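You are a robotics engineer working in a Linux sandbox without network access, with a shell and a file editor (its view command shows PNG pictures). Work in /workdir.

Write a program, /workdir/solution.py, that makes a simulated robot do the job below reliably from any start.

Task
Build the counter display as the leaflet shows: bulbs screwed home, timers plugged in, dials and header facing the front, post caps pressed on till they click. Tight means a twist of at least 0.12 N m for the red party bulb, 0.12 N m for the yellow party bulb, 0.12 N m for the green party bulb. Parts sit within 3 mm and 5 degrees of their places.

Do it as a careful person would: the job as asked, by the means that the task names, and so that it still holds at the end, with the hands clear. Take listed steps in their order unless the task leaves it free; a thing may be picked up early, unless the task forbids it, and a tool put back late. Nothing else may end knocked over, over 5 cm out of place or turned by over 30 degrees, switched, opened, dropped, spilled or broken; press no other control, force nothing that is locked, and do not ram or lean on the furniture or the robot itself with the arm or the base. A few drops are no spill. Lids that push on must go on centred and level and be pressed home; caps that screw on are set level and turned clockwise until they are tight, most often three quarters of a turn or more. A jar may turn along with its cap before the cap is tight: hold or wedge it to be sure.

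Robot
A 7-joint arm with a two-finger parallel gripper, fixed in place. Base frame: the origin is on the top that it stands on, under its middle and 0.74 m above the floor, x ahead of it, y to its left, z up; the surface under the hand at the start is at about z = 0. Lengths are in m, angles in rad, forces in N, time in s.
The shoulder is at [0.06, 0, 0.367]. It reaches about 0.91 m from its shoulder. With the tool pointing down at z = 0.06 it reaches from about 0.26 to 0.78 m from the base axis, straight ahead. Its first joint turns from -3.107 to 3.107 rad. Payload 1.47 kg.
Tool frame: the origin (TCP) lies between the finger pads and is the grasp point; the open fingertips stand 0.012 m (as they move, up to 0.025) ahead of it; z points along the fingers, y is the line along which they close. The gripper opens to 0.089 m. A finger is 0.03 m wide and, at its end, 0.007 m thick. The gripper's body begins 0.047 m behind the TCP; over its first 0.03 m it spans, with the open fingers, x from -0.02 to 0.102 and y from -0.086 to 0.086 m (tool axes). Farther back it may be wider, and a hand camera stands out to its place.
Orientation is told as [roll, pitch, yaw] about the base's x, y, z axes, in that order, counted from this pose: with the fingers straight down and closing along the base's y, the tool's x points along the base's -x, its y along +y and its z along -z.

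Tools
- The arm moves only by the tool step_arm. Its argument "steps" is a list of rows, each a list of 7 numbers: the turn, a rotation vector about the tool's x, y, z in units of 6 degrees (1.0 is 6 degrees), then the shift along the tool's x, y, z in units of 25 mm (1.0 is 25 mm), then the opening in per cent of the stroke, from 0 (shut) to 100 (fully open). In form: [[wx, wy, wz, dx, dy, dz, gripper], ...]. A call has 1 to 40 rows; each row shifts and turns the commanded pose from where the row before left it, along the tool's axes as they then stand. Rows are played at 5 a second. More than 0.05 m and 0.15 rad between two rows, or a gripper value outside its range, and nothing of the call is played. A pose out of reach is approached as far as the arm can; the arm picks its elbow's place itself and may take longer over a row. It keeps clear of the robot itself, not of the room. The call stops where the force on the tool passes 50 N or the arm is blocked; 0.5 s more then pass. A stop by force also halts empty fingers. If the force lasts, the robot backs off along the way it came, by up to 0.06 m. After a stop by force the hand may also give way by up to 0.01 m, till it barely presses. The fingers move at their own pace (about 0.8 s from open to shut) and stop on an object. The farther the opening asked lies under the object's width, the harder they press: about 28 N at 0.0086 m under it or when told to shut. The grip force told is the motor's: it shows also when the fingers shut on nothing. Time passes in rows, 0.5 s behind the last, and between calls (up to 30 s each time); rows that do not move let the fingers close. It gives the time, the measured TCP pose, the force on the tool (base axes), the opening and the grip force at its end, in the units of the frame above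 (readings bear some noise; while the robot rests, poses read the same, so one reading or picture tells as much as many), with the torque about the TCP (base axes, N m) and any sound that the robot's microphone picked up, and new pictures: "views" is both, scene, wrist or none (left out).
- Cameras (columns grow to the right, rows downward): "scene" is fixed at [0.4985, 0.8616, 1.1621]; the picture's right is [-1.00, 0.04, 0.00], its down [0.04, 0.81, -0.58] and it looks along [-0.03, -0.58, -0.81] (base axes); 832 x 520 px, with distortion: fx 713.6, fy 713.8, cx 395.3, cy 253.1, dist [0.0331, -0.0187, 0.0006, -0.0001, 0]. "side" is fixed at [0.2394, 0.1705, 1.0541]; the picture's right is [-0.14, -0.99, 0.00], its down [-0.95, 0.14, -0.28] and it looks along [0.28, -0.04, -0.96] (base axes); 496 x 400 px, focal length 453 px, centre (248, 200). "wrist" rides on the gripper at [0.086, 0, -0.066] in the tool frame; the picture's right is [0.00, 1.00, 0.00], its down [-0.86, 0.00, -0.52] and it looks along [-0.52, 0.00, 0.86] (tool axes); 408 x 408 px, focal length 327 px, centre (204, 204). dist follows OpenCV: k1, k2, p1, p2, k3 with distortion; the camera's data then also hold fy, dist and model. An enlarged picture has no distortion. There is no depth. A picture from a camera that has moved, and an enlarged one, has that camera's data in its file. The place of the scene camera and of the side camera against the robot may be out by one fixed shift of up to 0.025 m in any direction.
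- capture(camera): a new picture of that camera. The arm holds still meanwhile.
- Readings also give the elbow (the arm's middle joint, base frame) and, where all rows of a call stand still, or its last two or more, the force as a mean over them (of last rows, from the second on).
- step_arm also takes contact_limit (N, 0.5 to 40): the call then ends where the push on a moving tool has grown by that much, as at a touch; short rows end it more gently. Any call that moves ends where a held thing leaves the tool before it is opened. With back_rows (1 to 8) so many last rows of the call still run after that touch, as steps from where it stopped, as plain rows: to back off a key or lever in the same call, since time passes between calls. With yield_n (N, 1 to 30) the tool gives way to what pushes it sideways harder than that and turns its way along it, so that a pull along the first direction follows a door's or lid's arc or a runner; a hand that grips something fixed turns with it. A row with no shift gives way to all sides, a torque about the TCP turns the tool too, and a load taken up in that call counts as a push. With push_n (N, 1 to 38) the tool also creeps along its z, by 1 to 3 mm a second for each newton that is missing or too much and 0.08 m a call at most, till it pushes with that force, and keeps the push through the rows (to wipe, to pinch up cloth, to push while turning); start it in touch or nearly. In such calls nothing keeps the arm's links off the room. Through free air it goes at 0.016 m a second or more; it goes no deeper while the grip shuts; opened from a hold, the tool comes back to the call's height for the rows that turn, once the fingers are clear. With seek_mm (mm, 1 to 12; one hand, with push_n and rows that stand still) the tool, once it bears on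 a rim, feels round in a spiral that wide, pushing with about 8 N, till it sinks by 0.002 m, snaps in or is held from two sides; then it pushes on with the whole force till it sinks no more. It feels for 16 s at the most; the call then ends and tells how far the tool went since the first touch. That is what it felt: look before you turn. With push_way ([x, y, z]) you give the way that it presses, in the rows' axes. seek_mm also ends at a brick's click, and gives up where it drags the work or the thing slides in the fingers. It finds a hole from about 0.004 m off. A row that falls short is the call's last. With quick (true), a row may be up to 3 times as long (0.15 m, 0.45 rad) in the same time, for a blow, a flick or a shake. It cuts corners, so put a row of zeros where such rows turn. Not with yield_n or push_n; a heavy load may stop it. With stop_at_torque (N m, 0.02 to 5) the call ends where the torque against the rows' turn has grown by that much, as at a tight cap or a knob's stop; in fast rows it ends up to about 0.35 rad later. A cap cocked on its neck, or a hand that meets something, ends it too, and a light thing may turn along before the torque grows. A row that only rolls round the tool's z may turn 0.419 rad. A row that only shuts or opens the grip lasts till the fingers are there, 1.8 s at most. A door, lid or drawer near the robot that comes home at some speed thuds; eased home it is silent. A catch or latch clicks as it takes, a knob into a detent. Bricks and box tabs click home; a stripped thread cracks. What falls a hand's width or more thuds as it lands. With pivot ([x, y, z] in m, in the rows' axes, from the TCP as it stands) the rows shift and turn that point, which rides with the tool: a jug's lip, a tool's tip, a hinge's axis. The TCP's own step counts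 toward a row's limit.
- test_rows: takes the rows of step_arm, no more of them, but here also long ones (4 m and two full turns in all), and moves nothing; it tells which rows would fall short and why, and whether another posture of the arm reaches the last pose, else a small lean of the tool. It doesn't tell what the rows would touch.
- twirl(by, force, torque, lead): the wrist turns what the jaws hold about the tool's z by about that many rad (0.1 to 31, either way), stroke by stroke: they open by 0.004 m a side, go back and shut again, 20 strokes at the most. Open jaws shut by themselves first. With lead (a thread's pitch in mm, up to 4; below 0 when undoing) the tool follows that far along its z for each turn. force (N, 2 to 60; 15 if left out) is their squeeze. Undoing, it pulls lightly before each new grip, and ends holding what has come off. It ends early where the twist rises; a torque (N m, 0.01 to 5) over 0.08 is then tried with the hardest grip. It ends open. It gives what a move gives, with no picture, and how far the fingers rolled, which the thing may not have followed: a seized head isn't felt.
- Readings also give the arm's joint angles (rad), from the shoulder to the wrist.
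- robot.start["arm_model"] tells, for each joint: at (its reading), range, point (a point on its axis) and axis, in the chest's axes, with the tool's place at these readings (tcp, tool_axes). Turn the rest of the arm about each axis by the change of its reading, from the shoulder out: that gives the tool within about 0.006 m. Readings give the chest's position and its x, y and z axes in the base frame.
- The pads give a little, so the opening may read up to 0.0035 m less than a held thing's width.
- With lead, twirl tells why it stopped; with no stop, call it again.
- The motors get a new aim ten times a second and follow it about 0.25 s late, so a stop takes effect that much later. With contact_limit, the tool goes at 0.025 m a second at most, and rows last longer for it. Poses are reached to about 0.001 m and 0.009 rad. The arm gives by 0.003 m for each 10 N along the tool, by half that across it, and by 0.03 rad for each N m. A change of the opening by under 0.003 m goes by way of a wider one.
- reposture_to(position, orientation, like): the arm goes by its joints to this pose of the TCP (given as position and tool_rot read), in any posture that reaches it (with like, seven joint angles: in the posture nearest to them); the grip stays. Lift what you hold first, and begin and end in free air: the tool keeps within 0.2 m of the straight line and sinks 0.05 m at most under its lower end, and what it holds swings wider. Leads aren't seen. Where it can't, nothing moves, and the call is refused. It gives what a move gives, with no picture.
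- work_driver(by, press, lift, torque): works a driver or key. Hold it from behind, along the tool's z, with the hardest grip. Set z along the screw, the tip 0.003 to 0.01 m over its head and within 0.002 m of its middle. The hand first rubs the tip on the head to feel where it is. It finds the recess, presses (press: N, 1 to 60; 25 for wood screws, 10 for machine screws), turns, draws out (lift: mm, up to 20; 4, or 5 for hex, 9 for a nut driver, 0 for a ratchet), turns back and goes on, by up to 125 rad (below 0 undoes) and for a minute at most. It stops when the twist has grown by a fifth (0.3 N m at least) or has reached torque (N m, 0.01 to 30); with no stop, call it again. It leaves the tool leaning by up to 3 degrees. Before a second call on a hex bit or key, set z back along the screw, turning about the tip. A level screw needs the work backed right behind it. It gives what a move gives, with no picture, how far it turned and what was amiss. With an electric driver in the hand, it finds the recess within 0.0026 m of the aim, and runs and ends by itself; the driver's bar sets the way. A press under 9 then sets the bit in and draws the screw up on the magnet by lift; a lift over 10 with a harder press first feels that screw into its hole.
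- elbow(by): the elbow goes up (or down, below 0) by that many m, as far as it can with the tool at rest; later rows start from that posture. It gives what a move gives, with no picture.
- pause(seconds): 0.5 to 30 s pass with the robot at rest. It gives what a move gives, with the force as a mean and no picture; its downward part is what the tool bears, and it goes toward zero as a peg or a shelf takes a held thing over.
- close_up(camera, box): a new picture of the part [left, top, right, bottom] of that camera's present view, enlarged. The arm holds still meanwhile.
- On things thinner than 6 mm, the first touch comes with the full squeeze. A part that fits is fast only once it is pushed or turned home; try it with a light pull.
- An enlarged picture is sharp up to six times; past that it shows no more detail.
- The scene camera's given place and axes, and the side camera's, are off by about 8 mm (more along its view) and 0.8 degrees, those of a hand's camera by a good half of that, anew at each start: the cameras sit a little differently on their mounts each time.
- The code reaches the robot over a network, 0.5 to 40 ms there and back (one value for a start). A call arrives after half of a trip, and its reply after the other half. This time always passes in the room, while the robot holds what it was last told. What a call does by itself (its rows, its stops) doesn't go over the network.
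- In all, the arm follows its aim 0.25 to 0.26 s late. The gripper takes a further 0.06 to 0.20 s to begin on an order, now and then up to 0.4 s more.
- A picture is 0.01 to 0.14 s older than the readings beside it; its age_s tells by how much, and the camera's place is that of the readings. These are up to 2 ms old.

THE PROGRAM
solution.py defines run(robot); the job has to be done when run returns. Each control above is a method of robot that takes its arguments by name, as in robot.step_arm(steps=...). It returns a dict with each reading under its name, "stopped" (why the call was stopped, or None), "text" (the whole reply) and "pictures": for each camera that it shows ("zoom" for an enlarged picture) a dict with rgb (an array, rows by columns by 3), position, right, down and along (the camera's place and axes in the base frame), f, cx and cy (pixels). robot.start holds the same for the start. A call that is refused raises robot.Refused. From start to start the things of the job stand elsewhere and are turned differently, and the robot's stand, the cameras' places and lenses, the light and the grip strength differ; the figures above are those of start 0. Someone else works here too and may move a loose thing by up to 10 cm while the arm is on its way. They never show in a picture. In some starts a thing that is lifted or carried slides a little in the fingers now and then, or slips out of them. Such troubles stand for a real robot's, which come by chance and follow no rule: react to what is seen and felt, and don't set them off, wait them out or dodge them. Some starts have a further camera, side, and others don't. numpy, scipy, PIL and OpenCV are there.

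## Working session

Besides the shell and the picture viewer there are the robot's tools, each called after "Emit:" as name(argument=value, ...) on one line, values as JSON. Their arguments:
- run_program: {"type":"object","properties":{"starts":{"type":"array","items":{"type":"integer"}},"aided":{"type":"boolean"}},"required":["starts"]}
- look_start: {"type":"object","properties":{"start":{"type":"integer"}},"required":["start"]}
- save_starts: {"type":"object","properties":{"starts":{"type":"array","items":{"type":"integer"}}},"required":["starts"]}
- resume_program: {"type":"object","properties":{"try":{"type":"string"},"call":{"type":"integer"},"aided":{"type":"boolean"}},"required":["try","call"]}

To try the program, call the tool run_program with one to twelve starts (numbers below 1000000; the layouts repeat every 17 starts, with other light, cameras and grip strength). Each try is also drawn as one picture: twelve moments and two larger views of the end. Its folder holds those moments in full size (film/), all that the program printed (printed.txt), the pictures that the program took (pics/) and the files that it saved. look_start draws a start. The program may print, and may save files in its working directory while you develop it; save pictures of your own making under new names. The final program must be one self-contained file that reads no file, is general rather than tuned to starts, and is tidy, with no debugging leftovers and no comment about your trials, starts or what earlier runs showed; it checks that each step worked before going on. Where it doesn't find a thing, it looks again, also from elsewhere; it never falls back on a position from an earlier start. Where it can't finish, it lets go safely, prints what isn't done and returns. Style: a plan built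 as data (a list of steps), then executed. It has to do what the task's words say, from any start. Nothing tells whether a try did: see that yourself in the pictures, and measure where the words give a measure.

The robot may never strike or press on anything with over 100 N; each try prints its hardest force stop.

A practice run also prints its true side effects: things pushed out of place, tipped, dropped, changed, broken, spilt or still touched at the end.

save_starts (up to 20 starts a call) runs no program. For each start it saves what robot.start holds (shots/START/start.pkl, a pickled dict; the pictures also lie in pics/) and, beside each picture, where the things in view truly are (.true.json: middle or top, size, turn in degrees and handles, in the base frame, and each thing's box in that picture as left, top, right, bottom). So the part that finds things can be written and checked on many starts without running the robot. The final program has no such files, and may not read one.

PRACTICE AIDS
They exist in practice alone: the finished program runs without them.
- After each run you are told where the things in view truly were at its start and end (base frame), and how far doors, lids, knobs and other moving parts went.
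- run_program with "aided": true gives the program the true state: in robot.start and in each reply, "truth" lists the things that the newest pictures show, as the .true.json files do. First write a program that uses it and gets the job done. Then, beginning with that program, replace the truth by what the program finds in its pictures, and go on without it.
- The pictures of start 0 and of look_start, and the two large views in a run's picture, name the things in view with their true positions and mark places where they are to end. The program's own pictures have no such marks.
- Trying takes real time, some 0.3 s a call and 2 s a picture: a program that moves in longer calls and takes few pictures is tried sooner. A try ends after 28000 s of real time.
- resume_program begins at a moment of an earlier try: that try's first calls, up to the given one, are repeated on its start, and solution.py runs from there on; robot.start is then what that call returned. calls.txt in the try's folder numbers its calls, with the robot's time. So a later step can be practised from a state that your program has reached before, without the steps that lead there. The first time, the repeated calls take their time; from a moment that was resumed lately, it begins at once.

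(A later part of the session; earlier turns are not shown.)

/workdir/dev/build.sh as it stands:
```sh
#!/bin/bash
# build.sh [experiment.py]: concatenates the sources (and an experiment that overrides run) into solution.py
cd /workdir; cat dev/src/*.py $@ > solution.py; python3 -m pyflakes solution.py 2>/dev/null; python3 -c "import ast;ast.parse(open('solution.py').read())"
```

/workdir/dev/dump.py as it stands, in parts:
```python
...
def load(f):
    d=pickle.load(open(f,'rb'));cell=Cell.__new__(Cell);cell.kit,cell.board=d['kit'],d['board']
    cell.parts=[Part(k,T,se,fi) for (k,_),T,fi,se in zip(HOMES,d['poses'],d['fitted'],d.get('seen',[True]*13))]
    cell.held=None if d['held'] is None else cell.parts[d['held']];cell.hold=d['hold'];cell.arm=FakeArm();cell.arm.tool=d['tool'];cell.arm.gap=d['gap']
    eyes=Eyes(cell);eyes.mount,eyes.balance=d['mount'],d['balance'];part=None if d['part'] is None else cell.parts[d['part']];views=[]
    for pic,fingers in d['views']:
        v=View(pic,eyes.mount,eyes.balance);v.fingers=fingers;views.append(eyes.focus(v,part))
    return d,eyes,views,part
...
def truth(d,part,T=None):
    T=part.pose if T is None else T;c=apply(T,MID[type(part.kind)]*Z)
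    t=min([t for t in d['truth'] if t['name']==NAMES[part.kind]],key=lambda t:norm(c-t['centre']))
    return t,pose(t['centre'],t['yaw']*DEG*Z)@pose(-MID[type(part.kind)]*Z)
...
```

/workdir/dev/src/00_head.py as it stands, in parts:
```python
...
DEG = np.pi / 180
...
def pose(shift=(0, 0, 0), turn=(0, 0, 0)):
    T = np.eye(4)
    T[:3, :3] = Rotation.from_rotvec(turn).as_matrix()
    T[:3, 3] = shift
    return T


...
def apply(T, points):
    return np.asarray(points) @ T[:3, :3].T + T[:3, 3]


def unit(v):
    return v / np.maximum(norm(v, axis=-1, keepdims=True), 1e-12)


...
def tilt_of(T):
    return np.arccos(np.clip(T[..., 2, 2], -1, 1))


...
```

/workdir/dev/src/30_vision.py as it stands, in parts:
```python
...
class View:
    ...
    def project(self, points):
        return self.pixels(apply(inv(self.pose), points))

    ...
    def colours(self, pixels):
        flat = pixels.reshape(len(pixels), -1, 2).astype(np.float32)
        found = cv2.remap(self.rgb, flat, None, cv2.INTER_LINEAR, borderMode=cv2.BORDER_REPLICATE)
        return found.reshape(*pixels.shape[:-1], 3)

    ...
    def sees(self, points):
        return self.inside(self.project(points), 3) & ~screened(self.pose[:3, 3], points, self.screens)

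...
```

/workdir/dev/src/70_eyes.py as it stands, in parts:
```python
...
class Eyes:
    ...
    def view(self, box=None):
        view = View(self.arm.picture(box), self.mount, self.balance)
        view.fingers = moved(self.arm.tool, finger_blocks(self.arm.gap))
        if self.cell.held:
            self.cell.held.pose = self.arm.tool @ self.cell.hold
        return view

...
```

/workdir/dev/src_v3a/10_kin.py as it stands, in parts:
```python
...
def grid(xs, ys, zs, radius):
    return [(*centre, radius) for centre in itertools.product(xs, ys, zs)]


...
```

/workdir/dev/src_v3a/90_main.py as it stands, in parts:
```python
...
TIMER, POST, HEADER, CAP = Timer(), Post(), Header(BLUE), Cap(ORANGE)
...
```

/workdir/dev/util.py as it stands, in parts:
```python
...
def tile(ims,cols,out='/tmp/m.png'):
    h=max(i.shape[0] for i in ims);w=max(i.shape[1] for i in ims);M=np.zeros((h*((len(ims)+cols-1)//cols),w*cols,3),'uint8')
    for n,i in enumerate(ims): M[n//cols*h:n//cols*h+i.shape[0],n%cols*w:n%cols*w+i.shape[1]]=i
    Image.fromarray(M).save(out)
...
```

```bash
cd /workdir; python3 dev/brief.py 23:20 23:23 23:31 | cut -c1-150
```

```text
##### /workdir/runs/023_start20
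 study 21 - 27 dial timer True at [370. 146. 35.] views 3 err [ 0.1 0.9 -3. ] yaw 0 tilt 0.0/0 sup 0.94 n 285 cpu 35
== screw in the yellow bulb call 86 t=274
 hold 99 foot shift [ 4.4 3.1 -0.7] turn [-3. 3.9 -0. ] err [-0.6 1.9 0.9] yaw - tilt 5.0/1 sup 0.66 n 78
 hold 102 foot shift [-3.5 -2.7 0.4] turn [ 2.7 -3.6 0. ] err [ 0.2 0.9 -0.3] yaw - tilt 4.2/4 sup 0.69 n 75
 hold 105 foot shift [ 5.3 5.3 -0.6] turn [-5.4 5.4 -0.2] err [-1.3 2.8 0.9] yaw - tilt 7.3/0 sup 0.70 n 78
 touch 113 foot [249.4 -18.8 26.8] goal [248.5 -18.7 19.4] F [-0.5 0.8 -0.5]
screw in the yellow bulb: it lies badly in the hand
== screw in the green bulb call 171 t=457
 stroke 200 twist 0.04 F [-9.3 4.8 4.5] gap 43.6 q7 1.50 tcp [ 70.8 3.2 104.8] [0.088]
== plug in the left timer call 226 t=572
 confirm 254 True views 1 0.21 err [1.4 0.4 0.3] yaw 0 tilt 0.7/0 true off [-1.8 -0.3 -0. ] sup 0.41 n 41
== plug in the right timer call 254 t=640
 choose 256 lean 30 seat 90 roll 0 w 32 stopover [ 22. 190. 53.] tilt 89
 touch 266 foot [ 20.5 189.6 52.2] goal [ 21.2 190.1 42.9] F [-0.8 -0.1 0.3]
== slot in the red ticket call 290 t=738
 ~slide 303 red ticket [ 1.1 -0.3 2.3] tilt 14
 ~slide 305 red ticket [ 0.1 -0.2 3.4] tilt 13
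 touch 306 foot [-74.9 -66.3 46. ] goal [-75.3 -66. 46.2] F [-1.1 0.5 1. ]
 touch 308 foot [-74.6 -64.8 54.8] goal [-75.3 -65. 46.2] F [-1.3 1.6 0.4]
 touch 311 foot [-74. -67. 45.8] goal [-64.3 -67. 46.2] F [ 0.6 -0.4 -0.3]
 sunk 317 3.7 of 9.2
slot in the red ticket: it does not find its groove
== stand up the left post call 410 t=1001
 hold 424 foot shift [-0.1 0.7 -1.3] turn [-0.2 -0.4 0. ] err [-0. 0.8 1.7] yaw -1 tilt 0.4/0 sup 0.80 n 66
 confirm 436 True views 2 0.49 err [ 0.8 0.5 -1. ] yaw -3 tilt 0.2/0 true off [-0.9 -0.7 0.5] sup 0.59 n 119
== stand up the right post call 436 t=1054
 ~slide 450 close_up grooved post [-1.6 1.2 1.8] tilt 0
 hold 449 foot shift [ 3.2 -0.4 8.6] turn [0.2 2.9 0. ] err [ 0.5 0.9 -3.9] yaw 1 tilt 2.7/0 sup 0.77 n 72
 hold 452 foot shift [-4.4 0.1 -4.6] turn [-0. -2.9 0. ] err [-0.3 0.8 0.1] yaw 0 tilt 2.6/3 sup 0.92 n 96
== slide in the header call 462 t=1104
 sunk 488 131.9 of 142.0
 confirm 493 True views 1 0.20 err [ 1.7 1.2 -0.6] yaw 0 tilt 0.2/0 true off [-1.9 -1.3 -0. ] sup 0.58 n 30
== press on the left cap call 493 t=1183
 hold 505 foot shift [-1.8 0.4 0.3] turn [-0. 0. 0.] err [ 0.1 2.4 -1.6] yaw 0 tilt 0.2/0 sup 0.80 n 48
== press on the right cap call 513 t=1225
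 hold 525 foot shift [-2.3 0.6 1.7] turn [ 0. -5. -0.] err [ 1.2 1.5 -1.7] yaw 0 tilt 5.0/0 sup 0.70 n 42
 hold 528 foot shift [-0.1 0.2 -0. ] turn [ 0. -0.4 -0. ] err [ 1.4 1. -2. ] yaw 1 tilt 0.6/5 sup 0.71 n 41
 ~moved 533 t=1268 post cap [120. 65. 213.] -> [120. 65. 213.] yaw 179.0 -179.0 tilt 0 tcp [121. 65. 235.]
== look over call 542
 confirm 553 False views 3 17.86 err [ 0.7 0.6 -0.3] yaw 89 tilt 0.1/0 true off [-0.9 -0.7 0.5] sup 0.82 n 87
== stand up the left post call 553 t=1325
 spot 559 grooved post False err [ 0.7 0.6 -0.3] yaw 89 tilt 0.1/0 sup 0.61 n 11
 spot 567 grooved post True err [ 6.2 2.5 -0.5] yaw 90 tilt 0.7/0 sup 0.85 n 29
 spot 571 grooved post True err [ 4.8 1.9 -0.5] yaw 90 tilt 0.5/0 sup 0.70 n 28
stand up the left post: the fingers did not close on the part
stand up the left post: the fingers did not close on the part
 study 607 - 613 grooved post False at [-528. 31. 35.] views 3 err [-2.1 -1.8 -0.5] yaw 0 tilt 2.0/0 sup 0.00 n 0 cpu 68
 study 613 - 615 grooved post False at [ 1. 92. 35.] views 1 err [-2.1 -1.8 -0.5] yaw 0 tilt 2.0/0 sup 0.59 n 13 cpu 3
stand up the left post: the fingers did not close on the part
 study 673 - 679 grooved post False at [-525. 25. 35.] views 3 err [-2.8 -0.6 -0.5] yaw 21 tilt 1.6/0 sup 0.00 n 0 cpu 72
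   (24 failed looks)
   (13 failed looks)
Traceback (most recent call last):
 File "solution.py", line 1343, in view
 view = View(self.arm.picture(box), self.mount, self.balance)
 ~~~~~~~~~~~~~~~~^^^^^
 File "solution.py", line 325, in picture
 picture = self.robot.capture(camera='wrist')['pictures']['wrist']
 ~~~~~~~~~~~~~~~~~~^^^^^^^^^^^^^^^^
 File "solution.py", line 2106, in call
 if self.n>MAXCALLS or time.time()-self.t0>MAXREAL: raise Runaway()
 ^^^^^^^^^^^^^^^
<run_path>.Runaway
 NOT DONE ['stand up the left post'] ['Runaway()'] calls 810 real 3602 cpu 1001 pics 171
##### /workdir/runs/023_start23
 study 21 - 25 dial timer True at [374. 174. 35.] views 2 err [ 0.5 0.5 -3. ] yaw 0 tilt 0.0/0 sup 0.91 n 181 cpu 19
== screw in the yellow bulb call 87 t=245
 confirm 142 True views 1 0.96 err [ 1.8 1.6 -1.8] yaw - tilt 2.5/0 true off [-0.5 -0.3 0.5] sup 0.81 n 50
== screw in the green bulb call 142 t=359
 confirm 199 True views 2 0.21 err [ 1.5 -0.1 -0.4] yaw - tilt 0.6/0 true off [-1. 0.1 0.5] sup 0.76 n 90
== plug in the left timer call 199 t=477
 ~moved 203 reposture_to t=491 dial timer [355. 153. 40.] -> [285. 135. 36.] yaw 11.0 27.0 tilt 21 tcp [356. 154. 115.]
 spot 204 dial timer False err [72.6 20.3 2. ] yaw -15 tilt 0.0/23 sup 0.17 n 17
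 ~moved 205 reposture_to t=500 dial timer [283. 133. 35.] -> [262. 131. 35.] yaw 26.0 29.0 tilt 24 tcp [286. 154. 168.]
== plug in the right timer call 227 t=563
 ~refused 231 reposture_to it found no way there; nothing moved
== slot in the red ticket call 249 t=619
 touch 267 foot [-73.7 -65.9 40.6] goal [-73.4 -66. 40.2] F [-0.7 -0.4 0.5]
== stand up the left post call 326 t=798
 hold 340 foot shift [-1.9 -0.7 3.2] turn [ 0.2 -1.5 -0. ] err [ 0.2 -0.8 -2.7] yaw -1 tilt 1.5/0 sup 0.80 n 73
 sunk 345 37.9 of 35.0
 confirm 352 True views 2 0.45 err [ 0.2 0.2 -1.3] yaw -2 tilt 0.1/0 true off [-0.3 0. 0.5] sup 0.59 n 118
== stand up the right post call 352 t=852
 ~refused 378 reposture_to it found no way there; nothing moved
 confirm 381 True views 2 0.26 err [ 1.2 0.2 -0.7] yaw -1 tilt 0.1/0 true off [-1.3 -0.3 0.5] sup 0.63 n 111
== slide in the header call 381 t=922
 touch 402 foot [ -5.1 64.5 215.1] goal [ -7.5 66. 215.4] F [-2. -0.9 -0.5]
 touch 403 foot [ -6.1 65.9 215.2] goal [ -7.5 66. 215.4] F [-2. -2. -0.4]
 touch 410 foot [-396.5 88.3 9.1] goal [-395.7 88.5 -1. ] F [-0.4 0.3 -0.1]
slide in the header: it does not find its groove
== press on the left cap call 441 t=1079
 hold 453 foot shift [-11.7 -0.2 1.2] turn [ 0. -12.8 -0. ] err [ 0.5 -9.3 -2. ] yaw 0 tilt 12.9/1 sup 0.72 n 47
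 hold 458 foot shift [11.3 -0.2 -0.7] turn [-0. 13.8 0. ] err [ 0.5 -0.7 -0.2] yaw 0 tilt 13.6/13 sup 0.79 n 46
 confirm 473 False views 3 34.35 err [ 1.6 -0.3 -1.4] yaw -3 tilt 170.8/0 true off [-0.2 -0.8 -0. ] sup 0.75 n 112
 spot 479 post cap False err [ 1.6 -0.3 -1.4] yaw -3 tilt 170.8/0 sup 0.50 n 25
press on the left cap: it does not sit in its place
== press on the right cap call 494 t=1195
 choose 496 lean 45 seat 135 roll 0 w 23 stopover [-262. -49. 20.] tilt 89
 spot 500 post cap True err [-0.3 3.1 0. ] yaw 1 tilt 180.0/0 sup 1.00 n 50
 choose 502 lean 45 seat 135 roll 0 w 23 stopover [-262. -49. 20.] tilt 89
 hold 517 foot shift [ 2.3 -0.1 -0.9] turn [-0. 7.7 0. ] err [-0.1 -0. 0.2] yaw 0 tilt 8.0/1 sup 0.87 n 27
 hold 520 foot shift [-0.6 -0.5 -0.2] turn [-0. -4.1 -0. ] err [ 0.7 -0.6 0.5] yaw 0 tilt 3.8/7 sup 0.69 n 40
 hold 523 foot shift [-1.6 0.1 1.3] turn [-0.1 -4.2 0. ] err [ 1.1 -0.1 -0.8] yaw 0 tilt 4.4/4 sup 0.75 n 45
== look over call 534
 confirm 545 False views 3 18.23 err [ 0.9 0.8 -0.3] yaw -91 tilt 0.2/0 true off [-0.6 -0.7 0.5] sup 0.60 n 86
 confirm 554 False views 3 18.18 err [ 0. -0.5 -0.5] yaw -91 tilt 0.1/0 true off [-0.2 0.5 0.5] sup 0.63 n 90
== stand up the left post call 554 t=1364
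 spot 566 grooved post True err [ 2.6 1.8 -0.5] yaw -1 tilt 0.3/0 sup 0.81 n 26
stand up the left post: the fingers did not close on the part
 spot 572 grooved post True err [ 4.2 1.9 -0.5] yaw 86 tilt 0.1/0 sup 0.70 n 39
 spot 576 grooved post False err [ 4.2 1.9 -0.5] yaw 86 tilt 0.1/0 sup 0.70 n 39
 study 576 - 579 grooved post False at [-21. 96. 35.] views 1 err [ 4.2 1.9 -0.5] yaw 86 tilt 0.1/0 sup 0.52 n 54 cpu 4
   (23 failed looks)
 ~refused 626 reposture_to it found no way there; nothing moved
 study 628 - 635 grooved post False at [ 573. -346. 35.] views 3 err [ 4.2 1.9 -0.5] yaw 86 tilt 0.1/0 sup 0.00 n 0 cpu 66
stand up the left post: the fingers did not close on the part
stand up the left post: the fingers did not close on the part
Traceback (most recent call last):
 File "solution.py", line 1343, in view
 view = View(self.arm.picture(box), self.mount, self.balance)
 ~~~~~~~~~~~~~~~~^^^^^
 File "solution.py", line 325, in picture
 picture = self.robot.capture(camera='wrist')['pictures']['wrist']
 ~~~~~~~~~~~~~~~~~~^^^^^^^^^^^^^^^^
 File "solution.py", line 2106, in call
 if self.n>MAXCALLS or time.time()-self.t0>MAXREAL: raise Runaway()
 ^^^^^^^^^^^^^^^
<run_path>.Runaway
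 NOT DONE ['stand up the left post', 'stand up the right post'] ['Runaway()'] calls 707 real 3600 cpu 1057 pics 152
##### /workdir/runs/023_start31
 study 26 - 32 post cap True at [-310. -21. 35.] views 2 err [ 0.2 -0.7 2.5] yaw 1 tilt 90.0/0 sup 0.62 n 62 cpu 12
== screw in the red bulb call 32 t=135
 stroke 66 twist 0.02 F [-4.1 6.7 -0.4] gap 44.1 q7 1.21 tcp [-72.8 5. 104.1] [0.087]
 stroke 70 twist 0.01 F [-3.4 6.9 0.9] gap 44.6 q7 1.22 tcp [-72.9 4.7 104.4] [0.086]
== screw in the yellow bulb call 88 t=258
 stroke 113 twist 0.00 F [-3. -6.6 -0.4] gap 44.0 q7 1.81 tcp [ -0.1 4.5 103.2] [0.09]
 stroke 117 twist -0.02 F [ 0.3 8.4 -0.7] gap 43.9 q7 1.80 tcp [ -1. 4.3 104.1] [0.088]
== screw in the green bulb call 143 t=374
 stroke 180 twist 0.00 F [-1.8 -6.8 -0.1] gap 44.3 q7 1.60 tcp [ 72.5 4.4 104. ] [0.086]
 stroke 188 twist -0.01 F [-0.7 -6.3 0.1] gap 44.3 q7 1.57 tcp [ 72.7 4.3 105. ] [0.083]
== slot in the red ticket call 237 t=578
 touch 258 foot [-72.8 -66.2 51. ] goal [-72. -66. 37.2] F [ 0.3 0. -0.1]
 touch 264 foot [-246.1 113. 8.7] goal [-244.7 112.8 -1.3] F [ 0.8 -0.4 1.2]
slot in the red ticket: it lies badly in the hand
 touch 285 foot [-73.9 -65.9 51.7] goal [-72. -66. 37.2] F [ 0.2 -0.5 0.3]
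slot in the red ticket: it lies badly in the hand
 confirm 325 False views 3 35.99 err [ 0.7 -0.4 -0.5] yaw 0 tilt 179.8/0 true off [-0.6 0.4 0. ] sup 0.99 n 151
slot in the red ticket: it does not sit in its place
slot in the red ticket: there is no way to take hold of it
slot in the red ticket: there is no way to take hold of it
slot in the red ticket: there is no way to take hold of it
== slot in the yellow ticket call 341 t=763
 choose 343 lean 30 seat 150 roll 0 w 50 stopover [ 56. 169. 11.] tilt 89
slot in the yellow ticket: there is no free way
 choose 346 lean 30 seat 150 roll 0 w 50 stopover [ 56. 169. 11.] tilt 89
slot in the yellow ticket: there is no free way
 choose 348 lean 30 seat 150 roll 0 w 50 stopover [ 56. 169. 11.] tilt 89
slot in the yellow ticket: there is no free way
 choose 350 lean 30 seat 150 roll 0 w 50 stopover [ 56. 169. 11.] tilt 89
 choose 352 lean 30 seat 150 roll 0 w 50 stopover [ 56. 169. 11.] tilt 89
 choose 354 lean 30 seat 150 roll 0 w 50 stopover [ 56. 169. 11.] tilt 89
 choose 356 lean 30 seat 150 roll 0 w 50 stopover [ 56. 169. 11.] tilt 89
 choose 358 lean 30 seat 150 roll 0 w 50 stopover [ 56. 169. 11.] tilt 89
 choose 360 lean 30 seat 150 roll 0 w 50 stopover [ 56. 169. 11.] tilt 89
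 choose 362 lean 30 seat 150 roll 0 w 50 stopover [ 56. 169. 11.] tilt 89
== slot in the green ticket call 362 t=768
 touch 380 foot [ 70.9 -67.3 40.7] goal [ 72. -66. 37.2] F [0.4 0.5 0. ]
 confirm 393 False views 3 34.86 err [-1.2 1. -2.3] yaw -180 tilt 174.2/0 true off [-0.6 -0.5 0. ] sup 1.00 n 30
slot in the green ticket: it does not sit in its place
 spot 396 green ticket True err [ 0.6 -1. -2.5] yaw -4 tilt 5.7/0 sup 0.84 n 49
slot in the green ticket: there is no way to take hold of it
 spot 412 green ticket False err [-0.2 0.2 -0. ] yaw 0 tilt 1.1/0 sup 0.00 n 0
 spot 428 green ticket False err [ 0.1 1. -0. ] yaw 0 tilt 0.7/0 sup 0.00 n 0
slot in the green ticket: it does not keep still
slot in the green ticket: it does not keep still
slot in the green ticket: it does not keep still
Traceback (most recent call last):
 File "solution.py", line 1343, in view
 view = View(self.arm.picture(box), self.mount, self.balance)
 ~~~~~~~~~~~~~~~~^^^^^
 File "solution.py", line 325, in picture
 picture = self.robot.capture(camera='wrist')['pictures']['wrist']
 ~~~~~~~~~~~~~~~~~~^^^^^^^^^^^^^^^^
 File "solution.py", line 2106, in call
 if self.n>MAXCALLS or time.time()-self.t0>MAXREAL: raise Runaway()
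 ^^^^^^^^^^^^^^^
<run_path>.Runaway
 NOT DONE ['slot in the red ticket', 'slot in the yellow ticket', 'slot in the green ticket', 'stand up the left post', 'stand up the right post', 'sl
```

```bash
cd /workdir/dev; bash build.sh; cat plan_test.py; sed -n '405,425p' ../runs/023_start24/calls.txt | cut -c1-260; grep -n -A14 "== press on the right cap" ../runs/023_start24/printed.txt | cut -c1-200; grep -A22 "spot 226" ../runs/023_start19/printed.txt | cut -c1-170
```

```text
from util import *
class R:
    def __init__(s,n): s.start=pickle.load(open(f'/workdir/shots/{n}/start.pkl','rb'))
def make(n):
    b=Builder(R(n));b.arm.can_reach=lambda T:True;b.eyes.lay_out(true_kit(n),HOMES)
    def no(*a): pass
    b.eyes.review=no;return b
def desc(b,r):
    p,g,s=r;return 'lean %d seat %d w%d d%.0f%s'%(round(tilt_of(g.on(p.pose)@DOWN)/DEG),round(tilt_of(g.tool@DOWN)/DEG),1000*g.width,g.cost*10,'' if s is None else ' STOP %s tilt %d'%((1000*apply(inv(b.cell.kit),s[:3,3])[:2]).round(),tilt_of(s)/DEG))
def through(b,step,part=None):
    out=[]
    for k in range(4):
        t=time.time()
        try: r=b.choose(step)
        except Trouble as e: out.append('FAIL');break
        out.append(desc(b,r)+' (%.0fs)'%(time.time()-t))
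        if r[2] is None: break
        r[0].pose=r[2]
    else: out.append('LOOP')
    return out,r[0] if 'FAIL' not in out else None
if __name__=='__main__':
  for n in map(int,sys.argv[1:]):
    b=make(n);print('layout',n,end=': ')
    for step in make_plan():
        out,p=through(b,step);print(step.title.split()[-1],*out,end=' | ')
        if p: p.pose=step.goal(b.cell.kit);p.fitted=True
        if step.finish=='screw_home':
            globe=apply(raised(step.goal(b.cell.kit),.006),step.kind.anchor);o=azimuth(globe-b.arm.chain.shoulder)
            T=np.array([hand_pose(globe,o+s) for s in (1.5,0,-1.5,-2)]);q,ok=b.arm.chain.solve(T)
            print('screw',ok.all(),'%.0f'%(1000*room(T,hand_balls(.056),b.cell.blocks(p)).min()),len(b.cell.exits(raised(T[0],.06),q[0],hand_balls(.056),b.cell.blocks())),end=' | ')
    print()
405 987.1 s step_arm
406 988.5 s step_arm
407 993.4 s reposture_to
408 993.4 s capture
409 994.6 s test_rows
410 994.6 s test_rows
411 995.8 s step_arm
412 1001.0 s step_arm
413 1003.5 s reposture_to
414 1003.5 s capture
415 1007.0 s step_arm
416 1008.8 s step_arm
417 1010.1 s step_arm
418 1011.6 s step_arm
419 1011.6 s capture
420 1012.4 s test_rows
421 1012.4 s test_rows
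422 1013.8 s step_arm
423 1015.1 s step_arm
424 1015.1 s capture
425 1018.5 s step_arm
148:== press on the right cap call 409 t=993
149- choose 411 lean 15 seat 15 roll 0 w 23 
150- spot 415 post cap True err [ 0.4 -0.6 -0. ] yaw 0 tilt 0.0/0 sup 0.96 n 48
151- spot 420 post cap True err [ 0.4 -0.1  0. ] yaw 0 tilt 0.0/0 sup 0.98 n 49
152-press on the right cap: the hand met something on its way to the part
153- choose 422 lean 15 seat 15 roll 0 w 23 
154- spot 425 post cap True err [ 0.8 -0.4 -0. ] yaw 0 tilt 0.0/0 sup 0.96 n 48
155- spot 430 post cap True err [ 0.1 -0.   0. ] yaw 1 tilt 0.0/0 sup 0.96 n 48
156-press on the right cap: the hand met something on its way to the part
157- choose 432 lean 30 seat 30 roll 0 w 23 
158- spot 435 post cap True err [ 0.7 -1.1 -0.1] yaw 0 tilt 0.0/0 sup 0.96 n 48
159- spot 441 post cap True err [ 0.2 -0.1  0. ] yaw 1 tilt 0.0/0 sup 0.92 n 46
160-press on the right cap: the hand met something on its way to the part
161- choose 443 lean 15 seat 15 roll 0 w 23 
162- spot 446 post cap True err [ 0.5 -0.2 -0.1] yaw 0 tilt 0.0/0 sup 0.94 n 47
 spot 226 dial timer False err [-29.1 -52.7   0. ] yaw -143 tilt 0.1/122 sup 0.09 n 9
 study 226 - 231 dial timer True at [245. 229.  35.] views 2 err [0.2 0.2 0.6] yaw 1 tilt 121.4/122 sup 0.78 n 108 cpu 11
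 find 226 dial timer True err [0.2 0.2 0.6] yaw 1 tilt 121.4/122 cpu 11.9
 spot 233 dial timer True err [-0.   0.3  0.6] yaw 1 tilt 121.4/122 sup 0.95 n 71
plug in the left timer: there is no way to take hold of it
 spot 235 dial timer True err [0.  0.1 0.6] yaw 1 tilt 121.4/122 sup 0.92 n 69
plug in the left timer: there is no way to take hold of it
 spot 237 dial timer True err [-0.1  0.1  0.5] yaw 1 tilt 121.4/122 sup 0.93 n 70
plug in the left timer: there is no way to take hold of it
 spot 239 dial timer True err [0.1 0.3 0.5] yaw 1 tilt 121.4/122 sup 0.95 n 71
plug in the left timer: there is no way to take hold of it
 spot 241 dial timer True err [-0.1  0.1  0.5] yaw 1 tilt 121.4/122 sup 0.96 n 72
plug in the left timer: there is no way to take hold of it
 spot 243 dial timer True err [-0.1  0.1  0.5] yaw 1 tilt 121.4/122 sup 0.96 n 72
plug in the left timer: there is no way to take hold of it
 spot 245 dial timer True err [0.  0.2 0.4] yaw 1 tilt 121.4/122 sup 0.95 n 71
plug in the left timer: there is no way to take hold of it
 spot 247 dial timer True err [0.2 0.  0.4] yaw 1 tilt 121.4/122 sup 0.93 n 70
plug in the left timer: there is no way to take hold of it
== plug in the right timer call 247 t=595
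 choose 249 lean 14 seat 15 roll 0 w 52 
 spot 252 dial timer True err [-0.1  0.8  0.4] yaw 0 tilt 0.3/0 sup 0.80 n 81
 hold 258 foot shift [-1.   0.2  0.3] turn [ 0.2 -0.3  0.2] err [-0.4  0.2  0.8] yaw 0 tilt 0.4/0 sup 0.83 n 115
```

```bash
cd /workdir/dev; (python3 plan_test.py 7 2 0 > /tmp/a.txt & python3 plan_test.py 14 3 6 > /tmp/b.txt; wait); cat /tmp/a.txt /tmp/b.txt | sed 's/ lean /:/g; s/ seat /,/g'; diff <(cat src_v3a/*.py) <(cat src/*.py) | grep -n -i -E "BACKDROP|STAND|leaflet" | head
```

```text
layout 7: bulb:0,0 w45 d0 (3s) | screw True 24 32 | bulb:0,0 w45 d0 (2s) | screw True 12 38 | bulb:0,0 w45 d0 (3s) | screw True 12 42 | timer:15,15 w52 d2 (5s) | timer:0,0 w52 d0 (3s) | ticket:12,12 w3 d0 (2s) | ticket:0,0 w3 d0 (2s) | ticket:12,12 w3 d0 (1s) | post:0,0 w16 d0 (5s) | post:0,0 w16 d0 (2s) | header:0,0 w3 d0 (4s) | cap:15,15 w23 d5 (2s) | cap:15,15 w23 d10 (1s) | 
layout 2: bulb:0,0 w45 d0 (3s) | screw True 24 38 | bulb:15,15 w45 d0 (3s) | screw True 13 34 | bulb:15,15 w45 d0 (3s) | screw True 12 28 | timer:0,0 w52 d0 (5s) | timer:15,15 w52 d2 (3s) | ticket:0,0 w3 d0 (2s) | ticket:12,12 w3 d5 (2s) | ticket:20,20 w50 d20 (2s) | post:0,0 w16 d0 (4s) | post:0,0 w16 d0 (2s) | header:0,0 w3 d0 (4s) | cap:0,0 w23 d5 (2s) | cap:0,0 w23 d5 (1s) | 
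layout 0: bulb:0,0 w45 d0 (2s) | screw True 24 52 | bulb:15,15 w45 d0 (2s) | screw True 12 46 | bulb:0,0 w45 d0 (3s) | screw True 14 44 | timer:0,0 w52 d0 (4s) | timer:15,15 w52 d2 (2s) | ticket:0,0 w3 d0 (2s) | ticket:0,0 w3 d0 (2s) | ticket:0,0 w3 d0 (1s) | post:12,12 w16 d0 (4s) | post:12,12 w16 d0 (2s) | header:30,30 w3 d15 (2s) | cap:0,0 w23 d5 (3s) | cap:0,0 w23 d5 (1s) | 
layout 14: bulb:15,15 w45 d0 (2s) | screw True 24 32 | bulb:15,15 w45 d0 (2s) | screw True 13 28 | bulb:15,15 w45 d0 (3s) | screw True 12 28 | timer:0,0 w52 d0 (5s) | timer:15,15 w52 d2 (3s) | ticket:24,24 w3 d0 (2s) | ticket:20,20 w50 d20 (2s) | ticket:20,20 w50 d20 (1s) | post:0,0 w16 d0 (6s) | post:0,0 w16 d0 (3s) | header:0,0 w3 d0 (4s) | cap:0,0 w23 d5 (3s) | cap:15,15 w23 d5 (1s) | 
layout 3: bulb:0,0 w45 d0 (2s) | screw True 24 50 | bulb:15,15 w45 d0 (2s) | screw True 12 46 | bulb:0,0 w45 d0 (3s) | screw True 14 42 | timer:0,0 w52 d0 (4s) | timer:15,15 w52 d2 (2s) | ticket:0,0 w3 d0 (2s) | ticket:0,0 w3 d0 (3s) | ticket:0,0 w3 d0 (2s) | post:0,0 w16 d0 (4s) | post:12,12 w16 d0 (2s) | header:30,30 w3 d15 (2s) | cap:0,0 w23 d5 (3s) | cap:0,0 w23 d5 (1s) | 
layout 6: bulb:0,0 w45 d0 (3s) | screw True 24 48 | bulb:15,15 w45 d0 (2s) | screw True 13 44 | bulb:0,0 w45 d0 (3s) | screw True 16 40 | timer:0,0 w52 d0 (4s) | timer:15,15 w52 d2 (2s) | ticket:0,0 w3 d0 (1s) | ticket:0,0 w3 d0 (2s) | ticket:0,0 w3 d0 (1s) | post:0,0 w16 d0 (3s) | post:0,0 w16 d0 (2s) | header:15,15 w3 d7 (3s) | cap:0,0 w23 d5 (3s) | cap:0,0 w23 d5 (1s) | 
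44:< PLINTH = FITTINGS + [standing((0, 0, PLINTH_TOP), 0.18, 0.085)]
46:> PLINTH = FITTINGS + [standing((0, 0, PLINTH_TOP), 0.18, 0.085, BOARD_TOP)]
47:> TERRACES = [standing(top, 0.03, 0.03) for top in OUTLETS] + PLINTH[-1:]
50:> ROSES = [standing((*top[:2], 0.040), 0.021, 0.021) for top in LAMPS]
51:> LABEL = [standing((0.366, -0.082, BOARD_TOP), 0.055, 0.008)]
395:<         """Looks for a part all over a view, and from nearer by unless it plainly stands upright; True if it is found."""
407:>         known = shadow(view.fingers + STAND + moved(cell.board, BACKDROP[:2]) + cell.part_blocks(part))
504:>         """Looks at the face of a standing card, since its edge does not show where it is along its length."""
576:>         """Whether the part was seen standing in its seat, if not all the way down."""
```

```bash
cd /workdir/dev; cat > t_cap.py <<'EOF'
from dump import *
import re
rows=[];ims=[]
def resid(view,T,kind=CAP):
    slant, span = unit(apply(inv(T), view.pose[:3, 3]) - kind.anchor)[2], np.linspace(-0.0075, 0.0075, 9)
    spots = np.array(grid(span, span, [kind.top[2] * (slant > 0)], 1))
    spots = spots[view.sees(apply(T, spots[:, :3]))]
    if abs(slant) < 0.35 or len(spots) < 60: return None
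    light = np.log(view.colours(view.project(apply(T, spots[:, :3])))[:, 0] + 5)
    return (light - spots @ np.linalg.lstsq(spots, light)[0]).std()
def rect(view,T):
    slant=unit(apply(inv(T), view.pose[:3, 3]) - CAP.anchor)[2]
    x,y=np.meshgrid(*[np.linspace(-.016,.016,128)]*2);P=np.stack([x,y,0*x+.018*(slant>0)],-1)
    return (255*(view.colours(view.project(apply(T,P))).clip(0,255)/255)**.7).astype('uint8').copy()
for f in sorted(glob.glob('/workdir/runs/02[023]_start*/d*1[12].pkl')):
    if 'hold' in f: continue
    d,eyes,views,part=load(f);t,G=truth(d,part)
    if norm(apply(part.pose,.009*Z)-t['centre'])>.004: continue
    if t['tilt'] not in (0,1,179,180): continue
    T=part.pose
    if min(tilt_of(T),np.pi-tilt_of(T))>.3: T=pose(t['centre'],t['yaw']*DEG*Z)@pose(-.009*Z)
    for v in views:
        r=resid(v,T)
        if r is not None: rows.append((t['tilt']>90,r,f.split('/')[-2:],rect(v,T)))
up=sorted([r for r in rows if not r[0]],key=lambda r:-r[1]);dn=sorted([r for r in rows if r[0]],key=lambda r:r[1])
print(len(up),[round(r[1],3) for r in up[:24]]);print(len(dn),[round(r[1],3) for r in dn[:24]])
tile([r[3] for r in up[:20]+dn[:20]],10)
EOF
python3 t_cap.py
```

```text
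122 [np.float64(0.095), np.float64(0.073), np.float64(0.055), np.float64(0.049), np.float64(0.049), np.float64(0.042), np.float64(0.037), np.float64(0.036), np.float64(0.036), np.float64(0.036), np.float64(0.036), np.float64(0.035), np.float64(0.034), np.float64(0.034), np.float64(0.033), np.float64(0.032), np.float64(0.031), np.float64(0.031), np.float64(0.031), np.float64(0.03), np.float64(0.029), np.float64(0.027), np.float64(0.024), np.float64(0.023)]
9 [np.float64(0.179), np.float64(0.181), np.float64(0.191), np.float64(0.241), np.float64(0.253), np.float64(0.262), np.float64(0.267), np.float64(0.275), np.float64(0.329)]
```

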